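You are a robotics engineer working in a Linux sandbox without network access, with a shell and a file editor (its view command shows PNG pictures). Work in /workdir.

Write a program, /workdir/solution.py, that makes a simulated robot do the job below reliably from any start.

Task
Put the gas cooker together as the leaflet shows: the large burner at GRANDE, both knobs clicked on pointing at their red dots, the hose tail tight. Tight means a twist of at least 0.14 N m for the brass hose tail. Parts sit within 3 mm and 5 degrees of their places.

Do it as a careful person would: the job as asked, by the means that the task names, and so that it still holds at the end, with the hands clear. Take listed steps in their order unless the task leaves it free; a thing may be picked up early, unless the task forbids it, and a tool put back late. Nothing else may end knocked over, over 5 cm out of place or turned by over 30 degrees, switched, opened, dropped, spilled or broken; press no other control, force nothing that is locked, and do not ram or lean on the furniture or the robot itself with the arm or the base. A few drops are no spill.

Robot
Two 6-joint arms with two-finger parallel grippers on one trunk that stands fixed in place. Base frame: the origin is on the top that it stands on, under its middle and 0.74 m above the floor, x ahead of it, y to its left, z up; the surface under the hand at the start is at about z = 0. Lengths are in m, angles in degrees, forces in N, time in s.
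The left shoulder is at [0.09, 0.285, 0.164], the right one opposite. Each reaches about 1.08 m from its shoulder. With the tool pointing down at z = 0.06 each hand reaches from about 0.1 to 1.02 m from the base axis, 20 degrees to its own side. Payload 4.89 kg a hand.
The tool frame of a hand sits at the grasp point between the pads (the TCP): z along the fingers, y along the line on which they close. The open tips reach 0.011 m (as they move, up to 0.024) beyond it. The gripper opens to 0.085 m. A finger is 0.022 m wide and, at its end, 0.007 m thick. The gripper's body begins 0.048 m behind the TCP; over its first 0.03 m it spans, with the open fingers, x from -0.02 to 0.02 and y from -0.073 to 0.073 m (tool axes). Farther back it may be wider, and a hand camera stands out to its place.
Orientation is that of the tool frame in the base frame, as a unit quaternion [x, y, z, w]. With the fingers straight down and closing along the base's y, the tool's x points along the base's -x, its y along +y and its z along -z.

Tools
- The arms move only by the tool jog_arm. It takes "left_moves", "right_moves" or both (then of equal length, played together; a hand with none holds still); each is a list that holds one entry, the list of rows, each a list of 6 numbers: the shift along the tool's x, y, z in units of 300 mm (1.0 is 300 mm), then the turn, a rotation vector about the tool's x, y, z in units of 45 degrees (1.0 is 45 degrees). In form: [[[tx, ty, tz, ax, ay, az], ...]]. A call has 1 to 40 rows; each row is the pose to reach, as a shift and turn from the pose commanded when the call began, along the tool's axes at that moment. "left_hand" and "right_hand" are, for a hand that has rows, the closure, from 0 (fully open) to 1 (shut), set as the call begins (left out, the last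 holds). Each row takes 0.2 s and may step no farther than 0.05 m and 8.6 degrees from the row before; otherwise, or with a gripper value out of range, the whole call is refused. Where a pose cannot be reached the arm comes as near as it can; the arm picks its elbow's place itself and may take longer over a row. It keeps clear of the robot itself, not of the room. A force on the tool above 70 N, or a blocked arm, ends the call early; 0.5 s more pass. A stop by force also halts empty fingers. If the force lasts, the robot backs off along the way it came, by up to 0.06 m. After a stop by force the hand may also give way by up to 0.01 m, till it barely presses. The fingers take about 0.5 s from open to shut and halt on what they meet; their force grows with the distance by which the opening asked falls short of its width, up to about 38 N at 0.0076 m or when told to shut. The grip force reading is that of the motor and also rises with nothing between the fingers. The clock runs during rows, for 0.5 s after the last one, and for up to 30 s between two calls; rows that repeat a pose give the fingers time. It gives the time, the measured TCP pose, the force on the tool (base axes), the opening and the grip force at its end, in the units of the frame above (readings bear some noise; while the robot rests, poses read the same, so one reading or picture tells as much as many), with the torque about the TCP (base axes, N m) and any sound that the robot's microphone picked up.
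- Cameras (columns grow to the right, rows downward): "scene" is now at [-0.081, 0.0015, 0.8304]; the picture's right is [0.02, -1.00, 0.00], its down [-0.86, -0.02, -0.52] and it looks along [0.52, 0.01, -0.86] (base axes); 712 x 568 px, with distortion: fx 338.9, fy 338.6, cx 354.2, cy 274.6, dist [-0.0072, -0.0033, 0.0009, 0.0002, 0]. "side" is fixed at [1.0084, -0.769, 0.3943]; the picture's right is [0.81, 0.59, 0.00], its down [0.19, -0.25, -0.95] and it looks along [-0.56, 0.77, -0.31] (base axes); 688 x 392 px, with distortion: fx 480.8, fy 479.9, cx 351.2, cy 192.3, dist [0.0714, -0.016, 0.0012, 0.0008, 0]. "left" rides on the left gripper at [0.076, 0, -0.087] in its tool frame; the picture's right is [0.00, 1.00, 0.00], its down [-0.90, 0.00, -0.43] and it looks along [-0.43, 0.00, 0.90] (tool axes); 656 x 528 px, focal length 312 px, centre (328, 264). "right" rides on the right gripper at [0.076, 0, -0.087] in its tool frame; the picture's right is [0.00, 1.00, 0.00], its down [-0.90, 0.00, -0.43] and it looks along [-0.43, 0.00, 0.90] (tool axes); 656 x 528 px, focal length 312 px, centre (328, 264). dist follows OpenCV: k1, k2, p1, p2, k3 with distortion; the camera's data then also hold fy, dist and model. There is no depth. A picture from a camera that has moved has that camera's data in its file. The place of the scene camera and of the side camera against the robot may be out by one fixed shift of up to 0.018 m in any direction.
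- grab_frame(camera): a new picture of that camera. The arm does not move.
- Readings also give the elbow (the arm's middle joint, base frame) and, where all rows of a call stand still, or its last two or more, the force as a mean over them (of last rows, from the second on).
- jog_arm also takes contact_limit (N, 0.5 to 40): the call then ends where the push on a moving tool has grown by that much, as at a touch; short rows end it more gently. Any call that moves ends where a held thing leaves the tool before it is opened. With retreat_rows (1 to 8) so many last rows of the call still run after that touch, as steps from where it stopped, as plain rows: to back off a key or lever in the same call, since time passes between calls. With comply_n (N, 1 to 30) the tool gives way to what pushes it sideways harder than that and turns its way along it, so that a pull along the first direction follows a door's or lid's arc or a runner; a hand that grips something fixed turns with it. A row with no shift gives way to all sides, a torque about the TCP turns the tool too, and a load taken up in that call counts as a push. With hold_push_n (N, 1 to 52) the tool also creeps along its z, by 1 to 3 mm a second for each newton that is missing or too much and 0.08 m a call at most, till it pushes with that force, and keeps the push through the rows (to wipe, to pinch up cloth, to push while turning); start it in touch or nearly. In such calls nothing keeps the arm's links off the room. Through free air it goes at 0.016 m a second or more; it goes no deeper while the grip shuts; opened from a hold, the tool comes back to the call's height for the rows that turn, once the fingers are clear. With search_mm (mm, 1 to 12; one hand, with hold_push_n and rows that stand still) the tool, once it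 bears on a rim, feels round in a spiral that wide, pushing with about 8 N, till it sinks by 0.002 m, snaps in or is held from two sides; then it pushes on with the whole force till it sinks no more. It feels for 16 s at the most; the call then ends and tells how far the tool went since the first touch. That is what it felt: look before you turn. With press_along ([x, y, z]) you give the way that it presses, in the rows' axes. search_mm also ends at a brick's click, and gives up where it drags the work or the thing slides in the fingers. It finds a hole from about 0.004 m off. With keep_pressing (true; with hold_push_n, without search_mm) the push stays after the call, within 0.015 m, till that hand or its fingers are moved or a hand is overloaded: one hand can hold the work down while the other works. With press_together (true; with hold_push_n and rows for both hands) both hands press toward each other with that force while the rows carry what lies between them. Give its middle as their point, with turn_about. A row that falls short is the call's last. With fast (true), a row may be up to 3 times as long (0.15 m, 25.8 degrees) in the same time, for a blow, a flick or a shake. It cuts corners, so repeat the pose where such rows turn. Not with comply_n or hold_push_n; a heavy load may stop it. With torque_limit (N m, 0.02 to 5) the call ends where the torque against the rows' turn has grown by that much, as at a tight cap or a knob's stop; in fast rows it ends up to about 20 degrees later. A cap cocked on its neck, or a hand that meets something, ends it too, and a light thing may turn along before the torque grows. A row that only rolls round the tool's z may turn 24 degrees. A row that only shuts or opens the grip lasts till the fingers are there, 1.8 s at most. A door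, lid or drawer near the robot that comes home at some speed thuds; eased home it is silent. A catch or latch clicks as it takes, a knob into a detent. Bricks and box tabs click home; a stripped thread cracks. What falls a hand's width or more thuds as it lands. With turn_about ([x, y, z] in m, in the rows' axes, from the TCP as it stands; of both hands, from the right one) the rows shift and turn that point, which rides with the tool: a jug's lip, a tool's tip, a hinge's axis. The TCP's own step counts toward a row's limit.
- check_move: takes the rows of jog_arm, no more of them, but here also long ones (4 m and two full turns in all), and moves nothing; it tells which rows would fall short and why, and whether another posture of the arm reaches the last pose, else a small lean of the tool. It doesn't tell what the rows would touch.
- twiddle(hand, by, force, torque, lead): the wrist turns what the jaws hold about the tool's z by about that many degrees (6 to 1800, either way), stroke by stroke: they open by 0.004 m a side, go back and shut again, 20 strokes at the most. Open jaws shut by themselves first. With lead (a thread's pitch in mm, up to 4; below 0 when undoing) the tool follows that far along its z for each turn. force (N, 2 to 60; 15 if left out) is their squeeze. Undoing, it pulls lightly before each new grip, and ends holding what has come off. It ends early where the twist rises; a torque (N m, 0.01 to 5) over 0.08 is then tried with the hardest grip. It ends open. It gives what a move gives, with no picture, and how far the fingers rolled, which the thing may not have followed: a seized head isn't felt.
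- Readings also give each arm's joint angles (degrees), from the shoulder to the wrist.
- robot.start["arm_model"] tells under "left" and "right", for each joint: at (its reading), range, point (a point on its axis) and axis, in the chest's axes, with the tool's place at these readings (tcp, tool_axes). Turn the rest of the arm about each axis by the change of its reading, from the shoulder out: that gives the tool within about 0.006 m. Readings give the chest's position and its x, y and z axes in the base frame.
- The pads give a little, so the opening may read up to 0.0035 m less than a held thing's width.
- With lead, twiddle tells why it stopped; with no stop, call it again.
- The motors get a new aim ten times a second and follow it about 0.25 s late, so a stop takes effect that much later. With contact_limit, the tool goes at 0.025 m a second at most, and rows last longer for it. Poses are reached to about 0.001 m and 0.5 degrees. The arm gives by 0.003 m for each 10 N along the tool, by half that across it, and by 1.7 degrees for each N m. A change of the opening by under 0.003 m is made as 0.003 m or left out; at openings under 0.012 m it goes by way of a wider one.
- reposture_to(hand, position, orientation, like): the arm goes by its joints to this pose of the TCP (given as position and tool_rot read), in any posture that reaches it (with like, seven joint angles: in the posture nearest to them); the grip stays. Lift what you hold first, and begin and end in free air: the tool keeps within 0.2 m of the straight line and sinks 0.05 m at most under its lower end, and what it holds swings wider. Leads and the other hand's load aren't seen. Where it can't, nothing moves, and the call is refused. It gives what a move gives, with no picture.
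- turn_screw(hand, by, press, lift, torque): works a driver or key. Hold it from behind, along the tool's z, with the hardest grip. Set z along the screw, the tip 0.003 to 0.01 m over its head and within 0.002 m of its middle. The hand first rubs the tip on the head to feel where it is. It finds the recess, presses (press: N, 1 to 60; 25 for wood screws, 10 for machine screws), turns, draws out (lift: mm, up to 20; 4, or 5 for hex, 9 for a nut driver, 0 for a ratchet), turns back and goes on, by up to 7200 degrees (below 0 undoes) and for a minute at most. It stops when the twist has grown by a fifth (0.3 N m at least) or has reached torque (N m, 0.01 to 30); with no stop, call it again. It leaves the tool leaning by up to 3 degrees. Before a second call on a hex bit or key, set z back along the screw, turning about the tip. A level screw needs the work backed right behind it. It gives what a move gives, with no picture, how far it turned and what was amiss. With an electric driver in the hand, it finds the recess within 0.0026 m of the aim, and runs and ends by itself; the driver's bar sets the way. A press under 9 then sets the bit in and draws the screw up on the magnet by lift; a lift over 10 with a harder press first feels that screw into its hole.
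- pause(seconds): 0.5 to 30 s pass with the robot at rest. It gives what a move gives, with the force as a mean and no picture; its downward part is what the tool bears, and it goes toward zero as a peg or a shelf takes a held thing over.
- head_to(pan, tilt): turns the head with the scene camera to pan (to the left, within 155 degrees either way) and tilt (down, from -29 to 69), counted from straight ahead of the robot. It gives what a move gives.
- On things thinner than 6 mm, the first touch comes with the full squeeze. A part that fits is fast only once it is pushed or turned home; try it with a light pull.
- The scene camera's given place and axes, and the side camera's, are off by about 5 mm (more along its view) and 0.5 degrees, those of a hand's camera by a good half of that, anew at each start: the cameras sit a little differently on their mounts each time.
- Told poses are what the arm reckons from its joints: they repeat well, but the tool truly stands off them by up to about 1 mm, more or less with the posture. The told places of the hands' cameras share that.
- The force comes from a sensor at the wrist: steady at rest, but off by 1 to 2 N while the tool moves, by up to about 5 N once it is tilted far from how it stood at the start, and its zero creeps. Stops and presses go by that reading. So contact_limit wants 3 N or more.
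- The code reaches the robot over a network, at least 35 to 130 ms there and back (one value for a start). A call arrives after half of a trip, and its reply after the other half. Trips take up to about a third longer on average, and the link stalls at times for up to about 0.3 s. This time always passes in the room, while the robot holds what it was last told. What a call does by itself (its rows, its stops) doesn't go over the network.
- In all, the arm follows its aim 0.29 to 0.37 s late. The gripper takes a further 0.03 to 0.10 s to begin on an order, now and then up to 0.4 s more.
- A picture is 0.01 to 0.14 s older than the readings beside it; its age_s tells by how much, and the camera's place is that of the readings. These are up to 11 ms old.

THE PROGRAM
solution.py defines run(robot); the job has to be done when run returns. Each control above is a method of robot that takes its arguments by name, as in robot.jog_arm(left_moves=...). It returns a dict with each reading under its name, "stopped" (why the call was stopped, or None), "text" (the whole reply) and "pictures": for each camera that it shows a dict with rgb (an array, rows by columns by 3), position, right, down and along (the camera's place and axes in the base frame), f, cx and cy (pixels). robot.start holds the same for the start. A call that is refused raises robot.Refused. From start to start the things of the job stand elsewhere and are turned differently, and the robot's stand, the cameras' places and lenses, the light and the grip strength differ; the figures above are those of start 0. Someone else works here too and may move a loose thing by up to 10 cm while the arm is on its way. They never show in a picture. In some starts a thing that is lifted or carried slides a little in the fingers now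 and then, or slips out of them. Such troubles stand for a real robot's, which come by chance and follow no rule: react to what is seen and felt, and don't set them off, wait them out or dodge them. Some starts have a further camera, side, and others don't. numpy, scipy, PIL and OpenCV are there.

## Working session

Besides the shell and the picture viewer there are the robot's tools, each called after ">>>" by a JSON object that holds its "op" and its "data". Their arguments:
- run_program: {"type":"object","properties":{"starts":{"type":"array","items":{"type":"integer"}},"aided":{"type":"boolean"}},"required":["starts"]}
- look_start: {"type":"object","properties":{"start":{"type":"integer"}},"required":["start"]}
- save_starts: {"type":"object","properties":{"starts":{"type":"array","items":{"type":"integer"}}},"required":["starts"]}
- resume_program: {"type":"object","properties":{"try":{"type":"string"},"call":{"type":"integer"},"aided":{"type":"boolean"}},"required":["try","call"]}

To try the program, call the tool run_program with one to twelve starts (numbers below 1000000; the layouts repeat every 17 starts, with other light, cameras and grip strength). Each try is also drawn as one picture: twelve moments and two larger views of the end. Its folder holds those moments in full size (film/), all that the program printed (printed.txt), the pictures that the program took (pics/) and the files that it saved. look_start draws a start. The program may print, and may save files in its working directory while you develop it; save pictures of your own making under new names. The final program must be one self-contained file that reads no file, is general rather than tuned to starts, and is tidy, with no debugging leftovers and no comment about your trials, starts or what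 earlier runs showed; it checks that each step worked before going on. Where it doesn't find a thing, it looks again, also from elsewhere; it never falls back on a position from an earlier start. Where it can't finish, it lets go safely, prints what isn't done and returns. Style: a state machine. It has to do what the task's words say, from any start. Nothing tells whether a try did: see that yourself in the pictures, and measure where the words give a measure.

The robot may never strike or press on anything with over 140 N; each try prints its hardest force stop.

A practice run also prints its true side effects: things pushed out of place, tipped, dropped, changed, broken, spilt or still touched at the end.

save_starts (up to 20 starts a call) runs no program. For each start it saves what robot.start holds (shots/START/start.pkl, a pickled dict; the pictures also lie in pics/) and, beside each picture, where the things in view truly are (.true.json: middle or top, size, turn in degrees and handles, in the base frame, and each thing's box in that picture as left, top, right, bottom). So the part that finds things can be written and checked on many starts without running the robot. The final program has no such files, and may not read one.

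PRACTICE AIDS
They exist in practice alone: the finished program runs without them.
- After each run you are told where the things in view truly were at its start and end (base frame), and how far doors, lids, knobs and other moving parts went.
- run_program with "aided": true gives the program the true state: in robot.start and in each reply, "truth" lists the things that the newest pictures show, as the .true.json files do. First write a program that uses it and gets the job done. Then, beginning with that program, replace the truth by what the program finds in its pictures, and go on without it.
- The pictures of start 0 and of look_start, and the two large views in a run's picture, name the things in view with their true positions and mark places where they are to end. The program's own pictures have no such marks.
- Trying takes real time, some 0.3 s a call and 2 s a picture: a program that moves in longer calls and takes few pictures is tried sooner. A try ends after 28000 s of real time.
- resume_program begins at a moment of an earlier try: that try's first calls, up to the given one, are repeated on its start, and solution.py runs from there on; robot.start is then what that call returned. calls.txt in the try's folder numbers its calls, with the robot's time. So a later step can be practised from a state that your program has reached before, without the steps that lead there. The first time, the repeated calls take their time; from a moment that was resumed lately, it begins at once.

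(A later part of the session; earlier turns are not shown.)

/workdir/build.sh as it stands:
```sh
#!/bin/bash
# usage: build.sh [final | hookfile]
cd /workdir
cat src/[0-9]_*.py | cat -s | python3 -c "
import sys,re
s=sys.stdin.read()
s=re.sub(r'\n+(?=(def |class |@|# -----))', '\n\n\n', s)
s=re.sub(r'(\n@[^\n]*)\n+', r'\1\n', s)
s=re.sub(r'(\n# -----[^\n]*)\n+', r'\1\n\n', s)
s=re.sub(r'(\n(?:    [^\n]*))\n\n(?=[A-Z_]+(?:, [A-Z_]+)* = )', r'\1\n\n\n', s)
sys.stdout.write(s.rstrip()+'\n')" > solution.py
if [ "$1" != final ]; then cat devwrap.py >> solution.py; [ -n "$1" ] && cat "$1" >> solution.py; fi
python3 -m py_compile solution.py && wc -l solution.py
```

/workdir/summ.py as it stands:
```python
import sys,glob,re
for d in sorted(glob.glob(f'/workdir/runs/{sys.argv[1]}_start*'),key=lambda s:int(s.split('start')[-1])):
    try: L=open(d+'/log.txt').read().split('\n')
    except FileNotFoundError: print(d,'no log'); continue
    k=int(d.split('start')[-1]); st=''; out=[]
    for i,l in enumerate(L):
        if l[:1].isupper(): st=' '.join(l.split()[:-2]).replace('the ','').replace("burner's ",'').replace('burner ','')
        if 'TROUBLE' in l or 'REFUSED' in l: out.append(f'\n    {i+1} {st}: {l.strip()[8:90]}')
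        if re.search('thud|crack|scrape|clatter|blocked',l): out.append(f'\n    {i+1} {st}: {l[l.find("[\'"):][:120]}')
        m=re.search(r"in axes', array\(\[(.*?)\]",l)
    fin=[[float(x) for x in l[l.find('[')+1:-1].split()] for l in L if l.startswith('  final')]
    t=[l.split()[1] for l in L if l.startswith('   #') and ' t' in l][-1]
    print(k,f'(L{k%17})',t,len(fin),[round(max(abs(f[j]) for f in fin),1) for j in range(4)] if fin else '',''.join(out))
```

>>> {"op": "run_program", "data": {"starts": [7002,7009,7010,8000,8001,8002,8003,8004]}}

```text
start 7002: the program ran to its end; ended at 1037 s after 387 calls; force stops 0; side effects: none; picture: runs/036_start7002/film.png
truly, at the start (base frame, m): gas cooker body middle [0.498, 0.03, 0.04], turned 92.0 degrees; steel drip dish middle [0.574, -0.366, 0.01], turned 166.0 degrees; large burner head middle [0.525, -0.235, 0.017], turned 90.0 degrees; large brass flame ring middle [0.443, -0.235, 0.012], turned 90.0 degrees; large black burner cap middle [0.363, -0.235, 0.012], turned 90.0 degrees; black pan support middle [0.405, -0.354, 0.031], turned 90.0 degrees; steel drip dish middle [0.557, 0.39, 0.01], turned 90.0 degrees; small burner head middle [0.525, 0.275, 0.017], turned 90.0 degrees; small brass flame ring middle [0.467, 0.294, 0.012], turned -81.0 degrees; small black burner cap middle [0.363, 0.275, 0.012], turned 90.0 degrees; black pan support middle [0.405, 0.394, 0.031], turned 90.0 degrees; black cooker knob middle [0.605, -0.23, 0.015], turned 70.0 degrees; black cooker knob middle [0.605, 0.27, 0.015], turned 110.0 degrees; brass hose tail middle [0.627, 0.328, 0.023], turned 90.0 degrees; small burner tray middle [0.485, 0.35, 0.007], turned 90.0 degrees; gas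 cooker leaflet middle [0.185, 0.016, 0.133], turned 96.0 degrees
truly, at the end (base frame, m): gas cooker body middle [0.498, 0.03, 0.04], turned 92.0 degrees; steel drip dish middle [0.492, -0.059, 0.072], turned -160.0 degrees; large burner head middle [0.492, -0.059, 0.079], turned 122.0 degrees; large brass flame ring middle [0.492, -0.059, 0.092], turned 122.0 degrees; large black burner cap middle [0.492, -0.059, 0.1], turned 92.0 degrees; black pan support middle [0.493, -0.059, 0.093], turned 92.0 degrees; steel drip dish middle [0.486, 0.118, 0.072], turned 63.0 degrees; small burner head middle [0.486, 0.118, 0.079], turned 62.0 degrees; small brass flame ring middle [0.486, 0.118, 0.092], turned -109.0 degrees; small black burner cap middle [0.486, 0.117, 0.1], turned 51.0 degrees; black pan support middle [0.487, 0.117, 0.093], turned 92.0 degrees; black cooker knob middle [0.599, -0.012, 0.079], turned 92.0 degrees; black cooker knob middle [0.595, 0.078, 0.079], turned 92.0 degrees; brass hose tail middle [0.377, 0.156, 0.087], turned 156.0 degrees
carry, the small burner's drip dish: hook
carry, the small burner cap: hook
carry, the hose tail: hook
The cooker is put together.

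start 7009: the program ran to its end; ended at 1180 s after 432 calls; force stops 0; side effects: none; picture: runs/036_start7009/film.png
truly, at the start (base frame, m): gas cooker body middle [0.466, -0.024, 0.04], turned 87.0 degrees; steel drip dish middle [0.557, -0.4, 0.01], turned 90.0 degrees; large burner head middle [0.525, -0.285, 0.017], turned 90.0 degrees; large brass flame ring middle [0.423, -0.288, 0.012], turned -99.0 degrees; large black burner cap middle [0.303, -0.296, 0.01], turned 108.0 degrees; black pan support middle [0.405, -0.404, 0.031], turned 90.0 degrees; steel drip dish middle [0.557, 0.34, 0.01], turned 90.0 degrees; small burner head middle [0.525, 0.225, 0.017], turned 90.0 degrees; small brass flame ring middle [0.443, 0.225, 0.012], turned 90.0 degrees; small black burner cap middle [0.363, 0.225, 0.012], turned 90.0 degrees; black pan support middle [0.405, 0.344, 0.031], turned 90.0 degrees; black cooker knob middle [0.605, -0.28, 0.015], turned 70.0 degrees; black cooker knob middle [0.605, 0.22, 0.015], turned 110.0 degrees; brass hose tail middle [0.627, 0.278, 0.023], turned 90.0 degrees; small burner tray middle [0.485, 0.3, 0.007], turned 90.0 degrees; large burner tray middle [0.485, -0.36, 0.007], turned 90.0 degrees
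truly, at the end (base frame, m): gas cooker body middle [0.466, -0.024, 0.04], turned 87.0 degrees; steel drip dish middle [0.452, -0.112, 0.072], turned 120.0 degrees; large burner head middle [0.452, -0.111, 0.079], turned 117.0 degrees; large brass flame ring middle [0.452, -0.111, 0.092], turned -73.0 degrees; large black burner cap middle [0.453, -0.111, 0.1], turned 135.0 degrees; black pan support middle [0.453, -0.111, 0.093], turned 87.0 degrees; steel drip dish middle [0.462, 0.065, 0.072], turned 52.0 degrees; small burner head middle [0.462, 0.064, 0.079], turned 98.0 degrees; small brass flame ring middle [0.462, 0.064, 0.092], turned 120.0 degrees; small black burner cap middle [0.463, 0.063, 0.1], turned 70.0 degrees; black pan support middle [0.462, 0.065, 0.093], turned 87.0 degrees; black cooker knob middle [0.562, -0.074, 0.079], turned 87.0 degrees; black cooker knob middle [0.567, 0.016, 0.079], turned 87.0 degrees; brass hose tail middle [0.356, 0.112, 0.087], turned 61.0 degrees
carry, the small burner's drip dish: stopped in row 3 (left hand): the held thing left the tool; the commanded pose is now the measured one
carry, the small burner head: hook
carry, the small flame ring: hook
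take, the small flame ring: stopped in row 4 (left hand): the held thing left the tool; the commanded pose is now the measured one
carry, the small burner cap: hook
The cooker is put together.

start 7010: the program ran to its end; ended at 991 s after 370 calls; force stops 0; side effects: none; picture: runs/036_start7010/film.png
truly, at the start (base frame, m): gas cooker body middle [0.506, -0.077, 0.04], turned 177.0 degrees; steel drip dish middle [0.557, -0.4, 0.01], turned 90.0 degrees; large burner head middle [0.525, -0.285, 0.017], turned 90.0 degrees; large brass flame ring middle [0.443, -0.285, 0.012], turned 90.0 degrees; large black burner cap middle [0.363, -0.285, 0.012], turned 90.0 degrees; black pan support middle [0.405, -0.404, 0.031], turned 90.0 degrees; steel drip dish middle [0.557, 0.34, 0.01], turned 90.0 degrees; small burner head middle [0.488, 0.228, 0.016], turned -31.0 degrees; small brass flame ring middle [0.504, 0.162, 0.008], turned -176.0 degrees; small black burner cap middle [0.344, 0.205, 0.013], turned 85.0 degrees; black pan support middle [0.405, 0.344, 0.031], turned 90.0 degrees; black cooker knob middle [0.605, -0.28, 0.015], turned 70.0 degrees; black cooker knob middle [0.605, 0.22, 0.015], turned 110.0 degrees; brass hose tail middle [0.627, 0.278, 0.023], turned 90.0 degrees; large burner tray middle [0.485, -0.36, 0.007], turned 90.0 degrees; small burner tray middle [0.485, 0.3, 0.007], turned 90.0 degrees
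truly, at the end (base frame, m): gas cooker body middle [0.506, -0.077, 0.04], turned 177.0 degrees; steel drip dish middle [0.594, -0.091, 0.072], turned 117.0 degrees; large burner head middle [0.594, -0.09, 0.079], turned 117.0 degrees; large brass flame ring middle [0.594, -0.09, 0.092], turned 116.0 degrees; large black burner cap middle [0.594, -0.09, 0.1], turned 117.0 degrees; black pan support middle [0.594, -0.089, 0.093], turned 87.0 degrees; steel drip dish middle [0.417, -0.081, 0.072], turned 27.0 degrees; small burner head middle [0.417, -0.081, 0.079], turned -58.0 degrees; small brass flame ring middle [0.418, -0.082, 0.092], turned 153.0 degrees; small black burner cap middle [0.418, -0.081, 0.1], turned 52.0 degrees; black pan support middle [0.418, -0.081, 0.093], turned -3.0 degrees; black cooker knob middle [0.555, 0.02, 0.079], turned 177.0 degrees; black cooker knob middle [0.466, 0.024, 0.079], turned 177.0 degrees; brass hose tail middle [0.37, -0.187, 0.087], turned 124.0 degrees
truly, parts that move: brown mailer left inner wall turns from 90 (shut) to 0 (open) degrees: 0 at the start, 0 to 0 on the way, 0 at the end
carry, the small burner head: hook
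take, the large flame ring: the fingers did not close on it
carry, the small burner's pan support: hook
carry, the hose tail: hook
The cooker is put together.

start 8000: the program ran to its end; ended at 1003 s after 387 calls; force stops 0; side effects: none; picture: runs/036_start8000/film.png
truly, at the start (base frame, m): gas cooker body middle [0.498, -0.078, 0.04], turned 94.0 degrees; steel drip dish middle [0.557, -0.45, 0.01], turned 90.0 degrees; large burner head middle [0.525, -0.335, 0.017], turned 90.0 degrees; large brass flame ring middle [0.443, -0.335, 0.012], turned 90.0 degrees; large black burner cap middle [0.363, -0.335, 0.012], turned 90.0 degrees; black pan support middle [0.405, -0.454, 0.031], turned 90.0 degrees; steel drip dish middle [0.557, 0.29, 0.01], turned 90.0 degrees; small burner head middle [0.525, 0.175, 0.017], turned 90.0 degrees; small brass flame ring middle [0.471, 0.156, 0.013], turned 180.0 degrees; small black burner cap middle [0.306, 0.169, 0.009], turned 12.0 degrees; black pan support middle [0.405, 0.294, 0.031], turned 90.0 degrees; black cooker knob middle [0.605, -0.33, 0.015], turned 70.0 degrees; black cooker knob middle [0.605, 0.17, 0.015], turned 110.0 degrees; brass hose tail middle [0.627, 0.228, 0.023], turned 90.0 degrees; small burner tray middle [0.485, 0.25, 0.007], turned 90.0 degrees; large burner tray middle [0.485, -0.41, 0.007], turned 90.0 degrees
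truly, at the end (base frame, m): gas cooker body middle [0.498, -0.078, 0.04], turned 94.0 degrees; steel drip dish middle [0.496, -0.165, 0.072], turned 120.0 degrees; large burner head middle [0.495, -0.166, 0.079], turned 125.0 degrees; large brass flame ring middle [0.495, -0.166, 0.092], turned 124.0 degrees; large black burner cap middle [0.495, -0.166, 0.1], turned 95.0 degrees; black pan support middle [0.496, -0.167, 0.093], turned 94.0 degrees; steel drip dish middle [0.483, 0.009, 0.072], turned 63.0 degrees; small burner head middle [0.483, 0.009, 0.079], turned 67.0 degrees; small brass flame ring middle [0.483, 0.009, 0.092], turned 154.0 degrees; small black burner cap middle [0.484, 0.01, 0.1], turned 20.0 degrees; black pan support middle [0.483, 0.01, 0.093], turned 94.0 degrees; black cooker knob middle [0.6, -0.116, 0.079], turned 94.0 degrees; black cooker knob middle [0.593, -0.026, 0.079], turned 94.0 degrees; brass hose tail middle [0.372, 0.044, 0.087], turned 57.0 degrees
carry, the large burner's drip dish: hook
carry, the small burner head: hook
carry, the large burner head: hook
The cooker is put together.

start 8001: the program ran to its end; ended at 876 s after 350 calls; force stops 0; side effects: none; picture: runs/036_start8001/film.png
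truly, at the start (base frame, m): gas cooker body middle [0.461, -0.019, 0.04], turned 92.0 degrees; steel drip dish middle [0.557, -0.4, 0.01], turned 90.0 degrees; large burner head middle [0.525, -0.285, 0.017], turned 90.0 degrees; large brass flame ring middle [0.443, -0.285, 0.012], turned 90.0 degrees; large black burner cap middle [0.257, -0.303, 0.007], turned -82.0 degrees; black pan support middle [0.405, -0.404, 0.031], turned 90.0 degrees; steel drip dish middle [0.557, 0.34, 0.01], turned 90.0 degrees; small burner head middle [0.525, 0.225, 0.017], turned 90.0 degrees; small brass flame ring middle [0.452, 0.234, 0.012], turned -175.0 degrees; small black burner cap middle [0.363, 0.225, 0.012], turned 90.0 degrees; black pan support middle [0.405, 0.344, 0.031], turned 90.0 degrees; black cooker knob middle [0.605, -0.28, 0.015], turned 70.0 degrees; black cooker knob middle [0.605, 0.22, 0.015], turned 110.0 degrees; brass hose tail middle [0.627, 0.278, 0.023], turned 90.0 degrees; small burner tray middle [0.485, 0.3, 0.007], turned 90.0 degrees; large burner tray middle [0.485, -0.36, 0.007], turned 90.0 degrees
truly, at the end (base frame, m): gas cooker body middle [0.461, -0.019, 0.04], turned 92.0 degrees; steel drip dish middle [0.454, -0.107, 0.072], turned 122.0 degrees; large burner head middle [0.455, -0.107, 0.079], turned 122.0 degrees; large brass flame ring middle [0.455, -0.107, 0.092], turned 123.0 degrees; large black burner cap middle [0.455, -0.108, 0.1], turned -48.0 degrees; black pan support middle [0.455, -0.106, 0.093], turned 92.0 degrees; steel drip dish middle [0.448, 0.069, 0.072], turned 62.0 degrees; small burner head middle [0.448, 0.069, 0.079], turned 69.0 degrees; small brass flame ring middle [0.448, 0.069, 0.092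], turned 165.0 degrees; small black burner cap middle [0.448, 0.069, 0.1], turned 57.0 degrees; black pan support middle [0.448, 0.069, 0.093], turned 92.0 degrees; black cooker knob middle [0.561, -0.06, 0.079], turned 92.0 degrees; black cooker knob middle [0.558, 0.029, 0.079], turned 92.0 degrees; brass hose tail middle [0.339, 0.106, 0.087], turned 65.0 degrees
carry, the small burner head: hook
carry, the small flame ring: hook
carry, the small burner's pan support: hook
The cooker is put together.

start 8002: the program ran to its end; ended at 1018 s after 401 calls; force stops 0; side effects: none; picture: runs/036_start8002/film.png
truly, at the start (base frame, m): gas cooker body middle [0.51, -0.026, 0.04], turned 94.0 degrees; steel drip dish middle [0.572, -0.391, 0.01], turned 89.0 degrees; large burner head middle [0.543, -0.275, 0.017], turned 89.0 degrees; large brass flame ring middle [0.461, -0.273, 0.012], turned 89.0 degrees; large black burner cap middle [0.381, -0.271, 0.012], turned 89.0 degrees; black pan support middle [0.42, -0.391, 0.031], turned 89.0 degrees; steel drip dish middle [0.557, 0.34, 0.01], turned 90.0 degrees; small burner head middle [0.525, 0.225, 0.017], turned 90.0 degrees; small brass flame ring middle [0.443, 0.225, 0.012], turned 90.0 degrees; small black burner cap middle [0.266, 0.212, 0.007], turned 136.0 degrees; black pan support middle [0.405, 0.344, 0.031], turned 90.0 degrees; black cooker knob middle [0.623, -0.272, 0.015], turned 69.0 degrees; black cooker knob middle [0.605, 0.22, 0.015], turned 110.0 degrees; brass hose tail middle [0.627, 0.278, 0.023], turned 90.0 degrees; small burner tray middle [0.485, 0.3, 0.007], turned 90.0 degrees; large burner tray middle [0.501, -0.349, 0.007], turned 89.0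 degrees
truly, at the end (base frame, m): gas cooker body middle [0.51, -0.026, 0.04], turned 94.0 degrees; steel drip dish middle [0.506, -0.116, 0.072], turned 132.0 degrees; large burner head middle [0.507, -0.114, 0.079], turned 91.0 degrees; large brass flame ring middle [0.507, -0.115, 0.092], turned 124.0 degrees; large black burner cap middle [0.507, -0.115, 0.1], turned 93.0 degrees; black pan support middle [0.507, -0.115, 0.093], turned 94.0 degrees; steel drip dish middle [0.495, 0.061, 0.072], turned 64.0 degrees; small burner head middle [0.495, 0.061, 0.079], turned 64.0 degrees; small black burner cap middle [0.495, 0.06, 0.1], turned 106.0 degrees; black pan support middle [0.495, 0.061, 0.093], turned 94.0 degrees; black cooker knob middle [0.611, -0.065, 0.079], turned 94.0 degrees; black cooker knob middle [0.605, 0.025, 0.079], turned 94.0 degrees; brass hose tail middle [0.384, 0.096, 0.087], turned 65.0 degrees
carry, the large burner's drip dish: hook
carry, the large flame ring: hook
carry, the large burner's pan support: hook
The cooker is put together.

start 8003: the program ran to its end; ended at 964 s after 362 calls; force stops 0; side effects: none; picture: runs/036_start8003/film.png
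truly, at the start (base frame, m): gas cooker body middle [0.446, 0.033, 0.04], turned 92.0 degrees; steel drip dish middle [0.57, -0.347, 0.01], turned 86.0 degrees; large burner head middle [0.545, -0.23, 0.017], turned 86.0 degrees; large brass flame ring middle [0.464, -0.225, 0.012], turned 86.0 degrees; large black burner cap middle [0.384, -0.22, 0.012], turned 86.0 degrees; black pan support middle [0.418, -0.341, 0.031], turned 86.0 degrees; steel drip dish middle [0.557, 0.39, 0.01], turned 90.0 degrees; small burner head middle [0.525, 0.275, 0.017], turned 90.0 degrees; small brass flame ring middle [0.443, 0.275, 0.012], turned 90.0 degrees; small black burner cap middle [0.337, 0.265, 0.013], turned 170.0 degrees; black pan support middle [0.405, 0.394, 0.031], turned 90.0 degrees; black cooker knob middle [0.626, -0.23, 0.015], turned 66.0 degrees; black cooker knob middle [0.605, 0.27, 0.015], turned 110.0 degrees; brass hose tail middle [0.627, 0.328, 0.023], turned 90.0 degrees; small burner tray middle [0.485, 0.35, 0.007], turned 90.0 degrees; gas cooker leaflet middle [0.189, -0.028, 0.133], turned 87.0 degrees
truly, at the end (base frame, m): gas cooker body middle [0.446, 0.033, 0.04], turned 92.0 degrees; steel drip dish middle [0.44, -0.055, 0.072], turned 120.0 degrees; large burner head middle [0.44, -0.055, 0.079], turned 119.0 degrees; large brass flame ring middle [0.441, -0.055, 0.092], turned 119.0 degrees; large black burner cap middle [0.441, -0.055, 0.1], turned 88.0 degrees; black pan support middle [0.44, -0.056, 0.093], turned 93.0 degrees; steel drip dish middle [0.432, 0.12, 0.072], turned 55.0 degrees; small burner head middle [0.433, 0.121, 0.079], turned 62.0 degrees; small brass flame ring middle [0.433, 0.12, 0.092], turned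 62.0 degrees; small black burner cap middle [0.433, 0.12, 0.1], turned 133.0 degrees; black pan support middle [0.434, 0.121, 0.093], turned 93.0 degrees; black cooker knob middle [0.546, -0.008, 0.079], turned 93.0 degrees; black cooker knob middle [0.543, 0.082, 0.079], turned 93.0 degrees; brass hose tail middle [0.323, 0.158, 0.087], turned -88.0 degrees
carry, the small burner's drip dish: hook
carry, the small burner cap: hook
carry, the small burner's pan support: hook
The cooker is put together.

start 8004: the program ran to its end; ended at 1174 s after 415 calls; force stops 0; side effects: none; picture: runs/036_start8004/film.png
truly, at the start (base frame, m): gas cooker body middle [0.493, -0.03, 0.04], turned -99.0 degrees; steel drip dish middle [0.557, -0.4, 0.01], turned 90.0 degrees; large burner head middle [0.525, -0.285, 0.017], turned 90.0 degrees; large brass flame ring middle [0.435, -0.275, 0.012], turned -179.0 degrees; large black burner cap middle [0.363, -0.285, 0.012], turned 90.0 degrees; black pan support middle [0.405, -0.404, 0.031], turned 90.0 degrees; steel drip dish middle [0.557, 0.34, 0.01], turned 90.0 degrees; small burner head middle [0.525, 0.225, 0.017], turned 90.0 degrees; small brass flame ring middle [0.443, 0.225, 0.012], turned 90.0 degrees; small black burner cap middle [0.363, 0.225, 0.012], turned 90.0 degrees; black pan support middle [0.405, 0.344, 0.031], turned 90.0 degrees; black cooker knob middle [0.605, -0.28, 0.015], turned 70.0 degrees; black cooker knob middle [0.605, 0.22, 0.015], turned 110.0 degrees; brass hose tail middle [0.627, 0.278, 0.023], turned 90.0 degrees; small burner tray middle [0.485, 0.3, 0.007], turned 90.0 degrees; large burner tray middle [0.485, -0.36, 0.007], turned 90.0 degrees
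truly, at the end (base frame, m): gas cooker body middle [0.493, -0.03, 0.04], turned -99.0 degrees; steel drip dish middle [0.517, 0.055, 0.072], turned 141.0 degrees; large burner head middle [0.517, 0.055, 0.079], turned 174.0 degrees; large brass flame ring middle [0.517, 0.055, 0.092], turned -159.0 degrees; large black burner cap middle [0.516, 0.055, 0.1], turned 111.0 degrees; black pan support middle [0.517, 0.055, 0.093], turned 171.0 degrees; steel drip dish middle [0.49, -0.118, 0.072], turned 54.0 degrees; small burner head middle [0.489, -0.119, 0.079], turned 45.0 degrees; small brass flame ring middle [0.489, -0.119, 0.092], turned 50.0 degrees; small black burner cap middle [0.489, -0.119, 0.1], turned 46.0 degrees; black pan support middle [0.49, -0.118, 0.093], turned -9.0 degrees; black cooker knob middle [0.403, 0.029, 0.079], turned -99.0 degrees; black cooker knob middle [0.389, -0.059, 0.079], turned -99.0 degrees; brass hose tail middle [0.589, -0.177, 0.087], turned 52.0 degrees
carry, the small burner head: hook
carry, the large burner head: hook
carry, the small burner's pan support: hook
The cooker is put together.
```

```bash
cd /workdir && python3 summ.py 036 | grep -v thud | cut -c1-120; grep -c "TROUBLE BUG" runs/036_*/log.txt | grep -v ":0"; f=runs/036_start7010/log.txt; n=$(grep -n "did not close" $f | cut -d: -f1); sed -n "$((n-8)),$((n+12))p" $f | cut -c1-130
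```

```text
7002 (L15) t1037 13 [1.2, 1.0, 2.0, 0.8] 
7009 (L5) t1180 13 [2.0, 1.2, 1.5, 1.0] 
    143 CARRY small drip dish: stopped in row 3 (left hand): the held thing left the tool; the commanded pose is 
    455 TAKE small flame ring: stopped in row 4 (left hand): the held thing left the tool; the commanded pose is 
7010 (L6) t991 13 [1.9, 0.4, 1.4, 0.9] 
    282 TAKE large flame ring: the fingers did not close on it
8000 (L10) t1003 13 [1.4, 0.5, 1.7, 0.3] 
8001 (L11) t876 13 [1.4, 0.5, 0.9, 0.8] 
8002 (L12) t1018 13 [1.2, 0.7, 1.7, 0.3] 
8003 (L13) t964 13 [1.1, 1.6, 3.7, 1.0] 
8004 (L14) t1174 13 [1.5, 1.0, 3.1, 1.0] 
      sight 1.0 (443.3,-285.2,3.3) y-0.0 t0.9
      measure 1.0 (443.2,-285.1,3.3) y-0.0 t0.8
     grip  risk 0.0 slant 1 own 0.0 lean 0 yaw -60 open 70 cpu 0.1
TAKE the large flame ring cpu 113
   #138 t316 jog r n2 {'right_hand': 0.18} [ 443.6 -284.5   70.1] F [-0.5, 0.3, 0.1] Tz -0.01 w 70.4 pan 0.5 j7 60.4 
   #139 t318 jog r n9 {'contact_limit': 5} [ 443.8 -284.6   29.7] F [-0.5, -0.2, 0.2] Tz 0.0 w 70.4 pan 0.8 j7 60.7 
   #140 t320 jog r n3 {'right_hand': 1.0} [ 443.8 -284.6   29.7] F [-0.3, -0.3, -0.1] Tz 0.0 w 0.0 pan 0.8 j7 60.7 
   #141 t322 jog r n3 {'right_hand': 0.18} [ 443.8 -284.6   29.7] F [-0.3, -0.3, 0.1] Tz 0.0 w 70.4 pan 0.8 j7 60.7 
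  TROUBLE the fingers did not close on it
RECOVER the large flame ring cpu 113
   #142 t324 jog r n7  [ 444.1 -284.6   75.4] F [-0.4, -0.1, -0.1] Tz -0.03 w 70.4 pan 0.8 j7 60.7 
NEXT the large flame ring cpu 113
FIND the large flame ring cpu 114
   #143 t326 jog r n3 {'right_hand': 0.0} [ 471.9 -334.6   90.9] F [-1.2, 0.2, 0.2] Tz -0.03 w 85.3 pan -11.8 j7 47.5 
   #144 look 43
      sight 1.0 (461.8,-319.9,2.0) y0.0 t3.5
     fit  0.65 v1 (362.5,-285.2,3.9) y6.6 t3.0 moved [ 0.2 -0.5  0.8  0.3  1.1  6.6]
     fit  0.70 v1 (405.3,-404.2,3.8) y0.1 t0.1 moved [ 0.3 -0.3  0.6  0.  -0.1  0. ]
     fit  0.80 v1 (606.1,-279.9,3.2) y70.9 t0.8 moved [-0.3 -0.7  0.6 -0.2 -0.5  1.7]
APPROACH the large flame ring cpu 115
     grip  risk 0.0 slant 3 own 0.0 lean 0 yaw -60 open 70 cpu 0.2
```

>>> {"op": "run_program", "data": {"starts": [8005,8006,8007,8009,8010,8011,8013,8015,8016]}}

```text
start 8005: the program ran to its end; ended at 969 s after 355 calls; force stops 0; side effects: none; picture: runs/037_start8005/film.png
truly, at the start (base frame, m): gas cooker body middle [0.498, 0.03, 0.04], turned 92.0 degrees; steel drip dish middle [0.574, -0.366, 0.01], turned 166.0 degrees; large burner head middle [0.525, -0.235, 0.017], turned 90.0 degrees; large brass flame ring middle [0.443, -0.235, 0.012], turned 90.0 degrees; large black burner cap middle [0.363, -0.235, 0.012], turned 90.0 degrees; black pan support middle [0.405, -0.354, 0.031], turned 90.0 degrees; steel drip dish middle [0.557, 0.39, 0.01], turned 90.0 degrees; small burner head middle [0.525, 0.275, 0.017], turned 90.0 degrees; small brass flame ring middle [0.467, 0.294, 0.012], turned -81.0 degrees; small black burner cap middle [0.363, 0.275, 0.012], turned 90.0 degrees; black pan support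 middle [0.405, 0.394, 0.031], turned 90.0 degrees; black cooker knob middle [0.605, -0.23, 0.015], turned 70.0 degrees; black cooker knob middle [0.605, 0.27, 0.015], turned 110.0 degrees; brass hose tail middle [0.627, 0.328, 0.023], turned 90.0 degrees; small burner tray middle [0.485, 0.35, 0.007], turned 90.0 degrees; large burner tray middle [0.485, -0.31, 0.007], turned 90.0 degrees
truly, at the end (base frame, m): gas cooker body middle [0.498, 0.03, 0.04], turned 92.0 degrees; steel drip dish middle [0.492, -0.058, 0.072], turned -163.0 degrees; large burner head middle [0.492, -0.058, 0.079], turned 118.0 degrees; large brass flame ring middle [0.493, -0.058, 0.092], turned 122.0 degrees; large black burner cap middle [0.493, -0.058, 0.1], turned 92.0 degrees; black pan support middle [0.492, -0.059, 0.093], turned 92.0 degrees; steel drip dish middle [0.486, 0.117, 0.072], turned 61.0 degrees; small burner head middle [0.486, 0.118, 0.079], turned 62.0 degrees; small brass flame ring middle [0.486, 0.118, 0.092], turned -109.0 degrees; small black burner cap middle [0.486, 0.117, 0.1], turned 62.0 degrees; black pan support middle [0.486, 0.118, 0.093], turned 92.0 degrees; black cooker knob middle [0.598, -0.011, 0.079], turned 92.0 degrees; black cooker knob middle [0.595, 0.078, 0.079], turned 92.0 degrees; brass hose tail middle [0.376, 0.156, 0.087], turned -76.0 degrees
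approach, the small burner's drip dish: it has been moved
carry, the large burner head: hook
carry, the large burner's pan support: hook
carry, the small burner's pan support: stopped in row 4 (left hand): the held thing left the tool; the commanded pose is now the measured one
The cooker is put together.

start 8006: the program ran to its end; ended at 1065 s after 391 calls; force stops 0; side effects: none; picture: runs/037_start8006/film.png
truly, at the start (base frame, m): gas cooker body middle [0.483, 0.009, 0.04], turned 94.0 degrees; steel drip dish middle [0.557, -0.35, 0.01], turned 90.0 degrees; large burner head middle [0.525, -0.235, 0.017], turned 90.0 degrees; large brass flame ring middle [0.443, -0.235, 0.012], turned 90.0 degrees; large black burner cap middle [0.228, -0.261, 0.007], turned -34.0 degrees; black pan support middle [0.405, -0.354, 0.031], turned 90.0 degrees; steel drip dish middle [0.557, 0.39, 0.01], turned 90.0 degrees; small burner head middle [0.502, 0.264, 0.016], turned 157.0 degrees; small brass flame ring middle [0.443, 0.275, 0.012], turned 90.0 degrees; small black burner cap middle [0.267, 0.287, 0.007], turned -102.0 degrees; black pan support middle [0.425, 0.402, 0.031], turned 178.0 degrees; black cooker knob middle [0.605, -0.23, 0.015], turned 70.0 degrees; black cooker knob middle [0.605, 0.27, 0.015], turned 110.0 degrees; brass hose tail middle [0.627, 0.328, 0.023], turned 90.0 degrees; small burner tray middle [0.485, 0.35, 0.007], turned 90.0 degrees; large burner tray middle [0.485, -0.31, 0.007], turned 90.0 degrees
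truly, at the end (base frame, m): gas cooker body middle [0.483, 0.009, 0.04], turned 94.0 degrees; steel drip dish middle [0.48, -0.079, 0.072], turned 129.0 degrees; large burner head middle [0.48, -0.079, 0.079], turned 93.0 degrees; large brass flame ring middle [0.48, -0.079, 0.092], turned 94.0 degrees; large black burner cap middle [0.48, -0.08, 0.1], turned -30.0 degrees; black pan support middle [0.48, -0.079, 0.093], turned 94.0 degrees; steel drip dish middle [0.467, 0.096, 0.072], turned 65.0 degrees; small burner head middle [0.468, 0.096, 0.079], turned -54.0 degrees; small brass flame ring middle [0.468, 0.096, 0.092], turned 64.0 degrees; small black burner cap middle [0.468, 0.096, 0.1], turned -133.0 degrees; black pan support middle [0.469, 0.096, 0.093], turned 94.0 degrees; black cooker knob middle [0.585, -0.029, 0.079], turned 94.0 degrees; black cooker knob middle [0.579, 0.061, 0.079], turned 94.0 degrees; brass hose tail middle [0.358, 0.131, 0.087], turned 68.0 degrees
carry, the large burner's drip dish: hook
carry, the small burner head: hook
carry, the small burner cap: hook
The cooker is put together.

start 8007: the program ran to its end; ended at 1289 s after 467 calls; force stops 0; side effects: none; picture: runs/037_start8007/film.png
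truly, at the start (base frame, m): gas cooker body middle [0.502, -0.023, 0.04], turned 93.0 degrees; steel drip dish middle [0.573, -0.388, 0.01], turned 93.0 degrees; large burner head middle [0.535, -0.275, 0.017], turned 93.0 degrees; large brass flame ring middle [0.453, -0.28, 0.012], turned 93.0 degrees; large black burner cap middle [0.258, -0.308, 0.007], turned -151.0 degrees; black pan support middle [0.422, -0.401, 0.031], turned 93.0 degrees; steel drip dish middle [0.557, 0.34, 0.01], turned 90.0 degrees; small burner head middle [0.504, 0.243, 0.016], turned -57.0 degrees; small brass flame ring middle [0.443, 0.225, 0.012], turned 90.0 degrees; small black burner cap middle [0.302, 0.229, 0.009], turned 156.0 degrees; black pan support middle [0.405, 0.344, 0.031], turned 90.0 degrees; black cooker knob middle [0.615, -0.266, 0.015], turned 73.0 degrees; black cooker knob middle [0.605, 0.22, 0.015], turned 110.0 degrees; brass hose tail middle [0.627, 0.278, 0.023], turned 90.0 degrees; small burner tray middle [0.485, 0.3, 0.007], turned 90.0 degrees; large burner tray middle [0.499, -0.352, 0.007], turned 93.0 degrees
truly, at the end (base frame, m): gas cooker body middle [0.502, -0.023, 0.04], turned 93.0 degrees; steel drip dish middle [0.498, -0.111, 0.072], turned 128.0 degrees; large burner head middle [0.498, -0.112, 0.079], turned 127.0 degrees; large brass flame ring middle [0.498, -0.112, 0.092], turned 127.0 degrees; large black burner cap middle [0.499, -0.112, 0.1], turned -117.0 degrees; black pan support middle [0.498, -0.112, 0.093], turned 94.0 degrees; steel drip dish middle [0.488, 0.063, 0.072], turned 65.0 degrees; small burner head middle [0.488, 0.064, 0.079], turned -84.0 degrees; small brass flame ring middle [0.488, 0.064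, 0.092], turned 120.0 degrees; small black burner cap middle [0.488, 0.064, 0.1], turned 160.0 degrees; black pan support middle [0.487, 0.064, 0.093], turned 94.0 degrees; black cooker knob middle [0.604, -0.062, 0.079], turned 94.0 degrees; black cooker knob middle [0.598, 0.028, 0.079], turned 94.0 degrees; brass hose tail middle [0.378, 0.1, 0.087], turned 68.0 degrees
check, the small burner cap: it does not sit in its place
carry, the large burner's drip dish: stopped in row 3 (right hand): the held thing left the tool; the commanded pose is now the measured one
approach, the large burner's drip dish: it has been moved
find, the large burner's drip dish: it is not where it was seen
carry, the small burner's drip dish: stopped in row 3 (left hand): the held thing left the tool; the commanded pose is now the measured one
carry, the small burner head: hook
carry, the small flame ring: hook
carry, the small burner's pan support: hook
The cooker is put together.

start 8009: the program ran to its end; ended at 1111 s after 393 calls; force stops 0; side effects: none; picture: runs/037_start8009/film.png
truly, at the start (base frame, m): gas cooker body middle [0.468, -0.04, 0.04], turned 92.0 degrees; steel drip dish middle [0.569, -0.417, 0.01], turned 58.0 degrees; large burner head middle [0.525, -0.285, 0.017], turned 90.0 degrees; large brass flame ring middle [0.443, -0.285, 0.012], turned 90.0 degrees; large black burner cap middle [0.363, -0.285, 0.012], turned 90.0 degrees; black pan support middle [0.405, -0.404, 0.031], turned 90.0 degrees; steel drip dish middle [0.557, 0.34, 0.01], turned 90.0 degrees; small burner head middle [0.545, 0.234, 0.016], turned -155.0 degrees; small brass flame ring middle [0.42, 0.246, 0.012], turned -171.0 degrees; small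 black burner cap middle [0.334, 0.225, 0.013], turned -10.0 degrees; black pan support middle [0.405, 0.344, 0.031], turned 90.0 degrees; black cooker knob middle [0.605, -0.28, 0.015], turned 70.0 degrees; black cooker knob middle [0.605, 0.22, 0.015], turned 110.0 degrees; brass hose tail middle [0.627, 0.278, 0.023], turned 90.0 degrees; large burner tray middle [0.485, -0.36, 0.007], turned 90.0 degrees; small burner tray middle [0.485, 0.3, 0.007], turned 90.0 degrees
truly, at the end (base frame, m): gas cooker body middle [0.468, -0.04, 0.04], turned 92.0 degrees; steel drip dish middle [0.462, -0.128, 0.072], turned 91.0 degrees; large burner head middle [0.462, -0.128, 0.079], turned 122.0 degrees; large brass flame ring middle [0.462, -0.128, 0.092], turned 122.0 degrees; large black burner cap middle [0.462, -0.127, 0.1], turned 122.0 degrees; black pan support middle [0.462, -0.129, 0.093], turned -177.0 degrees; steel drip dish middle [0.456, 0.048, 0.072], turned 62.0 degrees; small burner head middle [0.456, 0.048, 0.079], turned 174.0 degrees; small brass flame ring middle [0.456, 0.048, 0.092], turned 161.0 degrees; small black burner cap middle [0.456, 0.048, 0.1], turned -35.0 degrees; black pan support middle [0.456, 0.048, 0.093], turned 92.0 degrees; black cooker knob middle [0.568, -0.081, 0.079], turned 92.0 degrees; black cooker knob middle [0.565, 0.009, 0.079], turned 92.0 degrees; brass hose tail middle [0.346, 0.086, 0.087], turned 63.0 degrees
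carry, the small burner cap: hook
carry, the large burner's pan support: hook
take, the small burner's pan support: stopped in row 4 (left hand): the held thing left the tool; the commanded pose is now the measured one
carry, the small burner's pan support: hook
The cooker is put together.

start 8010: the program ran to its end; ended at 1128 s after 406 calls; force stops 0; side effects: none; picture: runs/037_start8010/film.png
truly, at the start (base frame, m): gas cooker body middle [0.457, -0.033, 0.04], turned -85.0 degrees; steel drip dish middle [0.557, -0.4, 0.01], turned 90.0 degrees; large burner head middle [0.525, -0.285, 0.017], turned 90.0 degrees; large brass flame ring middle [0.443, -0.285, 0.012], turned 90.0 degrees; large black burner cap middle [0.363, -0.285, 0.012], turned 90.0 degrees; black pan support middle [0.405, -0.404, 0.031], turned 90.0 degrees; steel drip dish middle [0.557, 0.34, 0.01], turned 90.0 degrees; small burner head middle [0.501, 0.199, 0.016], turned -8.0 degrees; small brass flame ring middle [0.443, 0.225, 0.012], turned 90.0 degrees; small black burner cap middle [0.306, 0.255, 0.009], turned -87.0 degrees; black pan support middle [0.405, 0.344, 0.031], turned 90.0 degrees; black cooker knob middle [0.605, -0.28, 0.015], turned 70.0 degrees; black cooker knob middle [0.605, 0.22, 0.015], turned 110.0 degrees; brass hose tail middle [0.627, 0.278, 0.023], turned 90.0 degrees; small burner tray middle [0.485, 0.3, 0.007], turned 90.0 degrees; large burner tray middle [0.485, -0.36, 0.007], turned 90.0 degrees
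truly, at the end (base frame, m): gas cooker body middle [0.457, -0.033, 0.04], turned -85.0 degrees; steel drip dish middle [0.459, 0.056, 0.072], turned 124.0 degrees; large burner head middle [0.459, 0.056, 0.079], turned 125.0 degrees; large brass flame ring middle [0.46, 0.056, 0.092], turned -120.0 degrees; large black burner cap middle [0.46, 0.056, 0.1], turned 124.0 degrees; black pan support middle [0.459, 0.056, 0.093], turned -175.0 degrees; steel drip dish middle [0.473, -0.119, 0.072], turned 34.0 degrees; small burner head middle [0.473, -0.12, 0.079], turned -34.0 degrees; small brass flame ring middle [0.473, -0.12, 0.092], turned 65.0 degrees; small black burner cap middle [0.472, -0.12, 0.1], turned -83.0 degrees; black pan support middle [0.474, -0.119, 0.093], turned 5.0 degrees; black cooker knob middle [0.355, 0.004, 0.079], turned -85.0 degrees; black cooker knob middle [0.362, -0.085, 0.079], turned -85.0 degrees; brass hose tail middle [0.584, -0.153, 0.087], turned 71.0 degrees
carry, the large flame ring: stopped in row 6 (right hand): the held thing left the tool; the commanded pose is now the measured one
carry, the small burner cap: hook
carry, the large burner's pan support: hook
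The cooker is put together.

start 8011: the program ran to its end; ended at 1116 s after 422 calls; force stops 0; side effects: none; picture: runs/037_start8011/film.png
truly, at the start (base frame, m): gas cooker body middle [0.508, -0.081, 0.04], turned 3.0 degrees; steel drip dish middle [0.562, -0.497, 0.01], turned 91.0 degrees; large burner head middle [0.527, -0.383, 0.017], turned 91.0 degrees; large brass flame ring middle [0.446, -0.385, 0.012], turned 91.0 degrees; large black burner cap middle [0.247, -0.429, 0.007], turned 43.0 degrees; black pan support middle [0.41, -0.505, 0.031], turned 91.0 degrees; steel drip dish middle [0.568, 0.233, 0.01], turned 91.0 degrees; small burner head middle [0.538, 0.118, 0.017], turned 91.0 degrees; small brass flame ring middle [0.456, 0.116, 0.012], turned 91.0 degrees; small black burner cap middle [0.279, 0.139, 0.007], turned 23.0 degrees; black pan support middle [0.416, 0.235, 0.031], turned 91.0 degrees; black cooker knob middle [0.607, -0.376, 0.015], turned 71.0 degrees; black cooker knob middle [0.618, 0.114, 0.015], turned 111.0 degrees; brass hose tail middle [0.639, 0.172, 0.023], turned 91.0 degrees; small burner tray middle [0.496, 0.192, 0.007], turned 91.0 degrees; large burner tray middle [0.489, -0.459, 0.007], turned 91.0 degrees
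truly, at the end (base frame, m): gas cooker body middle [0.508, -0.081, 0.04], turned 4.0 degrees; steel drip dish middle [0.419, -0.077, 0.072], turned 157.0 degrees; large burner head middle [0.419, -0.077, 0.079], turned 119.0 degrees; large brass flame ring middle [0.419, -0.077, 0.092], turned 124.0 degrees; large black burner cap middle [0.419, -0.077, 0.1], turned -17.0 degrees; black pan support middle [0.42, -0.078, 0.093], turned -176.0 degrees; steel drip dish middle [0.594, -0.067, 0.072], turned 65.0 degrees; small burner head middle [0.595, -0.066, 0.079], turned 65.0 degrees; small brass flame ring middle [0.595, -0.066, 0.092], turned 94.0 degrees; small black burner cap middle [0.595, -0.066, 0.1], turned -46.0 degrees; black pan support middle [0.595, -0.067, 0.093], turned 94.0 degrees; black cooker knob middle [0.469, -0.182, 0.079], turned 4.0 degrees; black cooker knob middle [0.559, -0.177, 0.079], turned 3.0 degrees; brass hose tail middle [0.63, 0.044, 0.087], turned 96.0 degrees
carry, the small burner cap: hook
take, the large burner cap: the fingers did not close on it
carry, the large burner cap: hook
carry, the large burner's pan support: hook
The cooker is put together.

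start 8013: the program ran to its end; ended at 1398 s after 488 calls; force stops 0; side effects: none; picture: runs/037_start8013/film.png
truly, at the start (base frame, m): gas cooker body middle [0.506, -0.077, 0.04], turned 177.0 degrees; steel drip dish middle [0.557, -0.4, 0.01], turned 90.0 degrees; large burner head middle [0.525, -0.285, 0.017], turned 90.0 degrees; large brass flame ring middle [0.443, -0.285, 0.012], turned 90.0 degrees; large black burner cap middle [0.363, -0.285, 0.012], turned 90.0 degrees; black pan support middle [0.405, -0.404, 0.031], turned 90.0 degrees; steel drip dish middle [0.557, 0.34, 0.01], turned 90.0 degrees; small burner head middle [0.488, 0.228, 0.016], turned -31.0 degrees; small brass flame ring middle [0.504, 0.162, 0.008], turned -176.0 degrees; small black burner cap middle [0.344, 0.205, 0.013], turned 85.0 degrees; black pan support middle [0.405, 0.344, 0.031], turned 90.0 degrees; black cooker knob middle [0.605, -0.28, 0.015], turned 70.0 degrees; black cooker knob middle [0.605, 0.22, 0.015], turned 110.0 degrees; brass hose tail middle [0.627, 0.278, 0.023], turned 90.0 degrees; small burner tray middle [0.485, 0.3, 0.007], turned 90.0 degrees; large burner tray middle [0.485, -0.36, 0.007], turned 90.0 degrees
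truly, at the end (base frame, m): gas cooker body middle [0.506, -0.077, 0.04], turned 177.0 degrees; steel drip dish middle [0.593, -0.091, 0.072], turned 118.0 degrees; large burner head middle [0.593, -0.09, 0.079], turned 122.0 degrees; large brass flame ring middle [0.593, -0.091, 0.092], turned 102.0 degrees; large black burner cap middle [0.594, -0.091, 0.1], turned 113.0 degrees; black pan support middle [0.594, -0.09, 0.093], turned 87.0 degrees; steel drip dish middle [0.417, -0.082, 0.072], turned 27.0 degrees; small burner head middle [0.417, -0.082, 0.079], turned -62.0 degrees; small brass flame ring middle [0.417, -0.082, 0.092], turned 152.0 degrees; small black burner cap middle [0.417, -0.082, 0.1], turned 53.0 degrees; black pan support middle [0.418, -0.082, 0.093], turned -3.0 degrees; black cooker knob middle [0.556, 0.02, 0.079], turned 177.0 degrees; black cooker knob middle [0.466, 0.024, 0.079], turned 177.0 degrees; brass hose tail middle [0.37, -0.187, 0.087], turned -43.0 degrees
carry, the large flame ring: hook
carry, the small burner cap: hook
carry, the large burner cap: hook
carry, the hose tail: stopped in row 4 (left hand): the held thing left the tool; the commanded pose is now the measured one
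turn, the hose tail: stopped in row 19 (left hand): the held thing left the tool; the commanded pose is now the measured one
carry, the hose tail: stopped in row 7 (left hand): the held thing left the tool; the commanded pose is now the measured one
The cooker is put together.

start 8015: the program ran to its end; ended at 1028 s after 402 calls; force stops 0; side effects: none; picture: runs/037_start8015/film.png
truly, at the start (base frame, m): gas cooker body middle [0.509, -0.026, 0.04], turned 94.0 degrees; steel drip dish middle [0.557, -0.4, 0.01], turned 90.0 degrees; large burner head middle [0.525, -0.285, 0.017], turned 90.0 degrees; large brass flame ring middle [0.443, -0.285, 0.012], turned 90.0 degrees; large black burner cap middle [0.259, -0.308, 0.007], turned 70.0 degrees; black pan support middle [0.405, -0.404, 0.031], turned 90.0 degrees; steel drip dish middle [0.557, 0.34, 0.01], turned 90.0 degrees; small burner head middle [0.525, 0.225, 0.017], turned 90.0 degrees; small brass flame ring middle [0.423, 0.244, 0.012], turned 151.0 degrees; small black burner cap middle [0.344, 0.21, 0.011], turned -13.0 degrees; black pan support middle [0.405, 0.344, 0.031], turned 90.0 degrees; black cooker knob middle [0.605, -0.28, 0.015], turned 70.0 degrees; black cooker knob middle [0.605, 0.22, 0.015], turned 110.0 degrees; brass hose tail middle [0.627, 0.278, 0.023], turned 90.0 degrees; small burner tray middle [0.485, 0.3, 0.007], turned 90.0 degrees; large burner tray middle [0.485, -0.36, 0.007], turned 90.0 degrees
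truly, at the end (base frame, m): gas cooker body middle [0.509, -0.026, 0.04], turned 94.0 degrees; steel drip dish middle [0.507, -0.114, 0.072], turned 146.0 degrees; large burner head middle [0.507, -0.115, 0.079], turned 48.0 degrees; large brass flame ring middle [0.506, -0.115, 0.092], turned 124.0 degrees; large black burner cap middle [0.506, -0.115, 0.1], turned 105.0 degrees; black pan support middle [0.506, -0.115, 0.093], turned 95.0 degrees; steel drip dish middle [0.493, 0.061, 0.072], turned 71.0 degrees; small burner head middle [0.493, 0.061, 0.079], turned 65.0 degrees; small brass flame ring middle [0.493, 0.061, 0.092], turned 126.0 degrees; small black burner cap middle [0.493, 0.061, 0.1], turned -8.0 degrees; black pan support middle [0.494, 0.061, 0.093], turned 94.0 degrees; black cooker knob middle [0.611, -0.064, 0.079], turned 95.0 degrees; black cooker knob middle [0.604, 0.026, 0.079], turned 95.0 degrees; brass hose tail middle [0.382, 0.094, 0.087], turned -85.0 degrees
carry, the large burner's drip dish: hook
carry, the large burner head: hook
carry, the large flame ring: hook
The cooker is put together.

start 8016: the program ran to its end; ended at 928 s after 357 calls; force stops 0; side effects: none; picture: runs/037_start8016/film.png
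truly, at the start (base frame, m): gas cooker body middle [0.471, -0.023, 0.04], turned 93.0 degrees; steel drip dish middle [0.554, -0.402, 0.01], turned 88.0 degrees; large burner head middle [0.526, -0.286, 0.017], turned 88.0 degrees; large brass flame ring middle [0.444, -0.284, 0.012], turned 88.0 degrees; large black burner cap middle [0.364, -0.281, 0.012], turned 88.0 degrees; black pan support middle [0.402, -0.402, 0.031], turned 88.0 degrees; steel drip dish middle [0.557, 0.34, 0.01], turned 90.0 degrees; small burner head middle [0.525, 0.225, 0.017], turned 90.0 degrees; small brass flame ring middle [0.443, 0.225, 0.012], turned 90.0 degrees; small black burner cap middle [0.274, 0.259, 0.007], turned 158.0 degrees; black pan support middle [0.405, 0.344, 0.031], turned 90.0 degrees; black cooker knob middle [0.606, -0.284, 0.015], turned 68.0 degrees; black cooker knob middle [0.605, 0.22, 0.015], turned 110.0 degrees; brass hose tail middle [0.627, 0.278, 0.023], turned 90.0 degrees; small burner tray middle [0.485, 0.3, 0.007], turned 90.0 degrees; large burner tray middle [0.483, -0.36, 0.007], turned 88.0 degrees
truly, at the end (base frame, m): gas cooker body middle [0.471, -0.023, 0.04], turned 93.0 degrees; steel drip dish middle [0.467, -0.112, 0.072], turned 121.0 degrees; large burner head middle [0.466, -0.111, 0.079], turned 119.0 degrees; large brass flame ring middle [0.466, -0.111, 0.092], turned 121.0 degrees; large black burner cap middle [0.467, -0.111, 0.1], turned 120.0 degrees; black pan support middle [0.467, -0.112, 0.093], turned 93.0 degrees; steel drip dish middle [0.457, 0.064, 0.072], turned 71.0 degrees; small burner head middle [0.458, 0.065, 0.079], turned 63.0 degrees; small brass flame ring middle [0.458, 0.064, 0.092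], turned 63.0 degrees; small black burner cap middle [0.459, 0.064, 0.1], turned 132.0 degrees; black pan support middle [0.458, 0.064, 0.093], turned 93.0 degrees; black cooker knob middle [0.572, -0.063, 0.079], turned 92.0 degrees; black cooker knob middle [0.568, 0.026, 0.079], turned 93.0 degrees; brass hose tail middle [0.348, 0.101, 0.087], turned 71.0 degrees
carry, the small burner's drip dish: hook
carry, the large burner cap: hook
carry, the large burner's pan support: hook
approach, the large burner's knob: it has been moved
The cooker is put together.
```

```bash
cd /workdir && python3 summ.py 037 | grep -E "^[0-9]" | cut -c1-80; grep -c "TROUBLE BUG" runs/037_*/log.txt | grep -v ":0"; f=runs/037_start8007/log.txt; n=$(grep -n "does not sit" $f | cut -d: -f1); sed -n "$((n-22)),$((n+8))p" $f | grep -E "fit |sight|^[A-Z]" | cut -c1-100; ./build.sh final; python3 lint.py; awk 'length>120' solution.py; grep -nE "pickle|open\(|_log|DEVHOOK|hook|truth|import " solution.py; cp solution.py bak/solution_038.py; cp -r src bak/src_038
```

```text
8005 (L15) t969 13 [1.2, 1.1, 1.3, 1.2] 
8006 (L16) t1065 13 [1.2, 0.4, 1.7, 0.8] 
8007 (L0) t1289 13 [1.3, 0.8, 3.0, 0.5] 
8009 (L2) t1111 13 [1.1, 0.8, 2.3, 0.6] 
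8010 (L3) t1128 13 [1.1, 1.4, 1.9, 0.3] 
8011 (L4) t1116 13 [1.1, 1.2, 1.8, 0.8] 
8013 (L6) t1398 13 [1.9, 0.7, 1.3, 0.6] 
8015 (L8) t1028 13 [1.0, 0.7, 0.8, 0.9] 
8016 (L9) t928 13 [1.0, 0.6, 1.1, 0.4] 
SET the small burner cap cpu 30
     fit  0.56 v1 (468.4,-36.0,97.9) y-26.6 t0.1 moved ('in axes', array([ 0.1, -0. ,  0. , -0. , -0
     fit  0.80 v1 (470.6,-37.0,96.3) y-26.7 t13.3 moved ('in axes', array([ -0.7,   0. ,   1.7,  -0.
  misfit [ 0.  -1.4  0.1  0. ]
RELEASE the small burner cap cpu 30
CHECK the small burner cap cpu 30
     fit  0.90 v1 (447.6,-24.1,64.3) y-26.7 t1.8 moved [-2.1  1.1 -0.3 -0.3 -1.6  0. ]
     fit cooker 0.60 v1 (518.6,-21.5,0.0) y93.5 t0.0 moved [ 2.5  1.2  0.  -0.   0.  -0.2]
     fit  0.88 v2 (447.3,-23.4,65.0) y-26.7 t1.3 moved [-0.5  0.4  0.7  0.5  0.5  0. ]
RECOVER the small burner cap cpu 32
NEXT the small burner cap cpu 32
SLIDE the large burner's drip dish cpu 33
2086 solution.py
6:import contextlib
7:import enum
8:import functools
9:import itertools
10:from dataclasses import dataclass, field
12:import cv2
13:import numpy as np
14:from numpy.linalg import inv, norm
15:from scipy.spatial.distance import cdist
16:from scipy.spatial.transform import Rotation
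```

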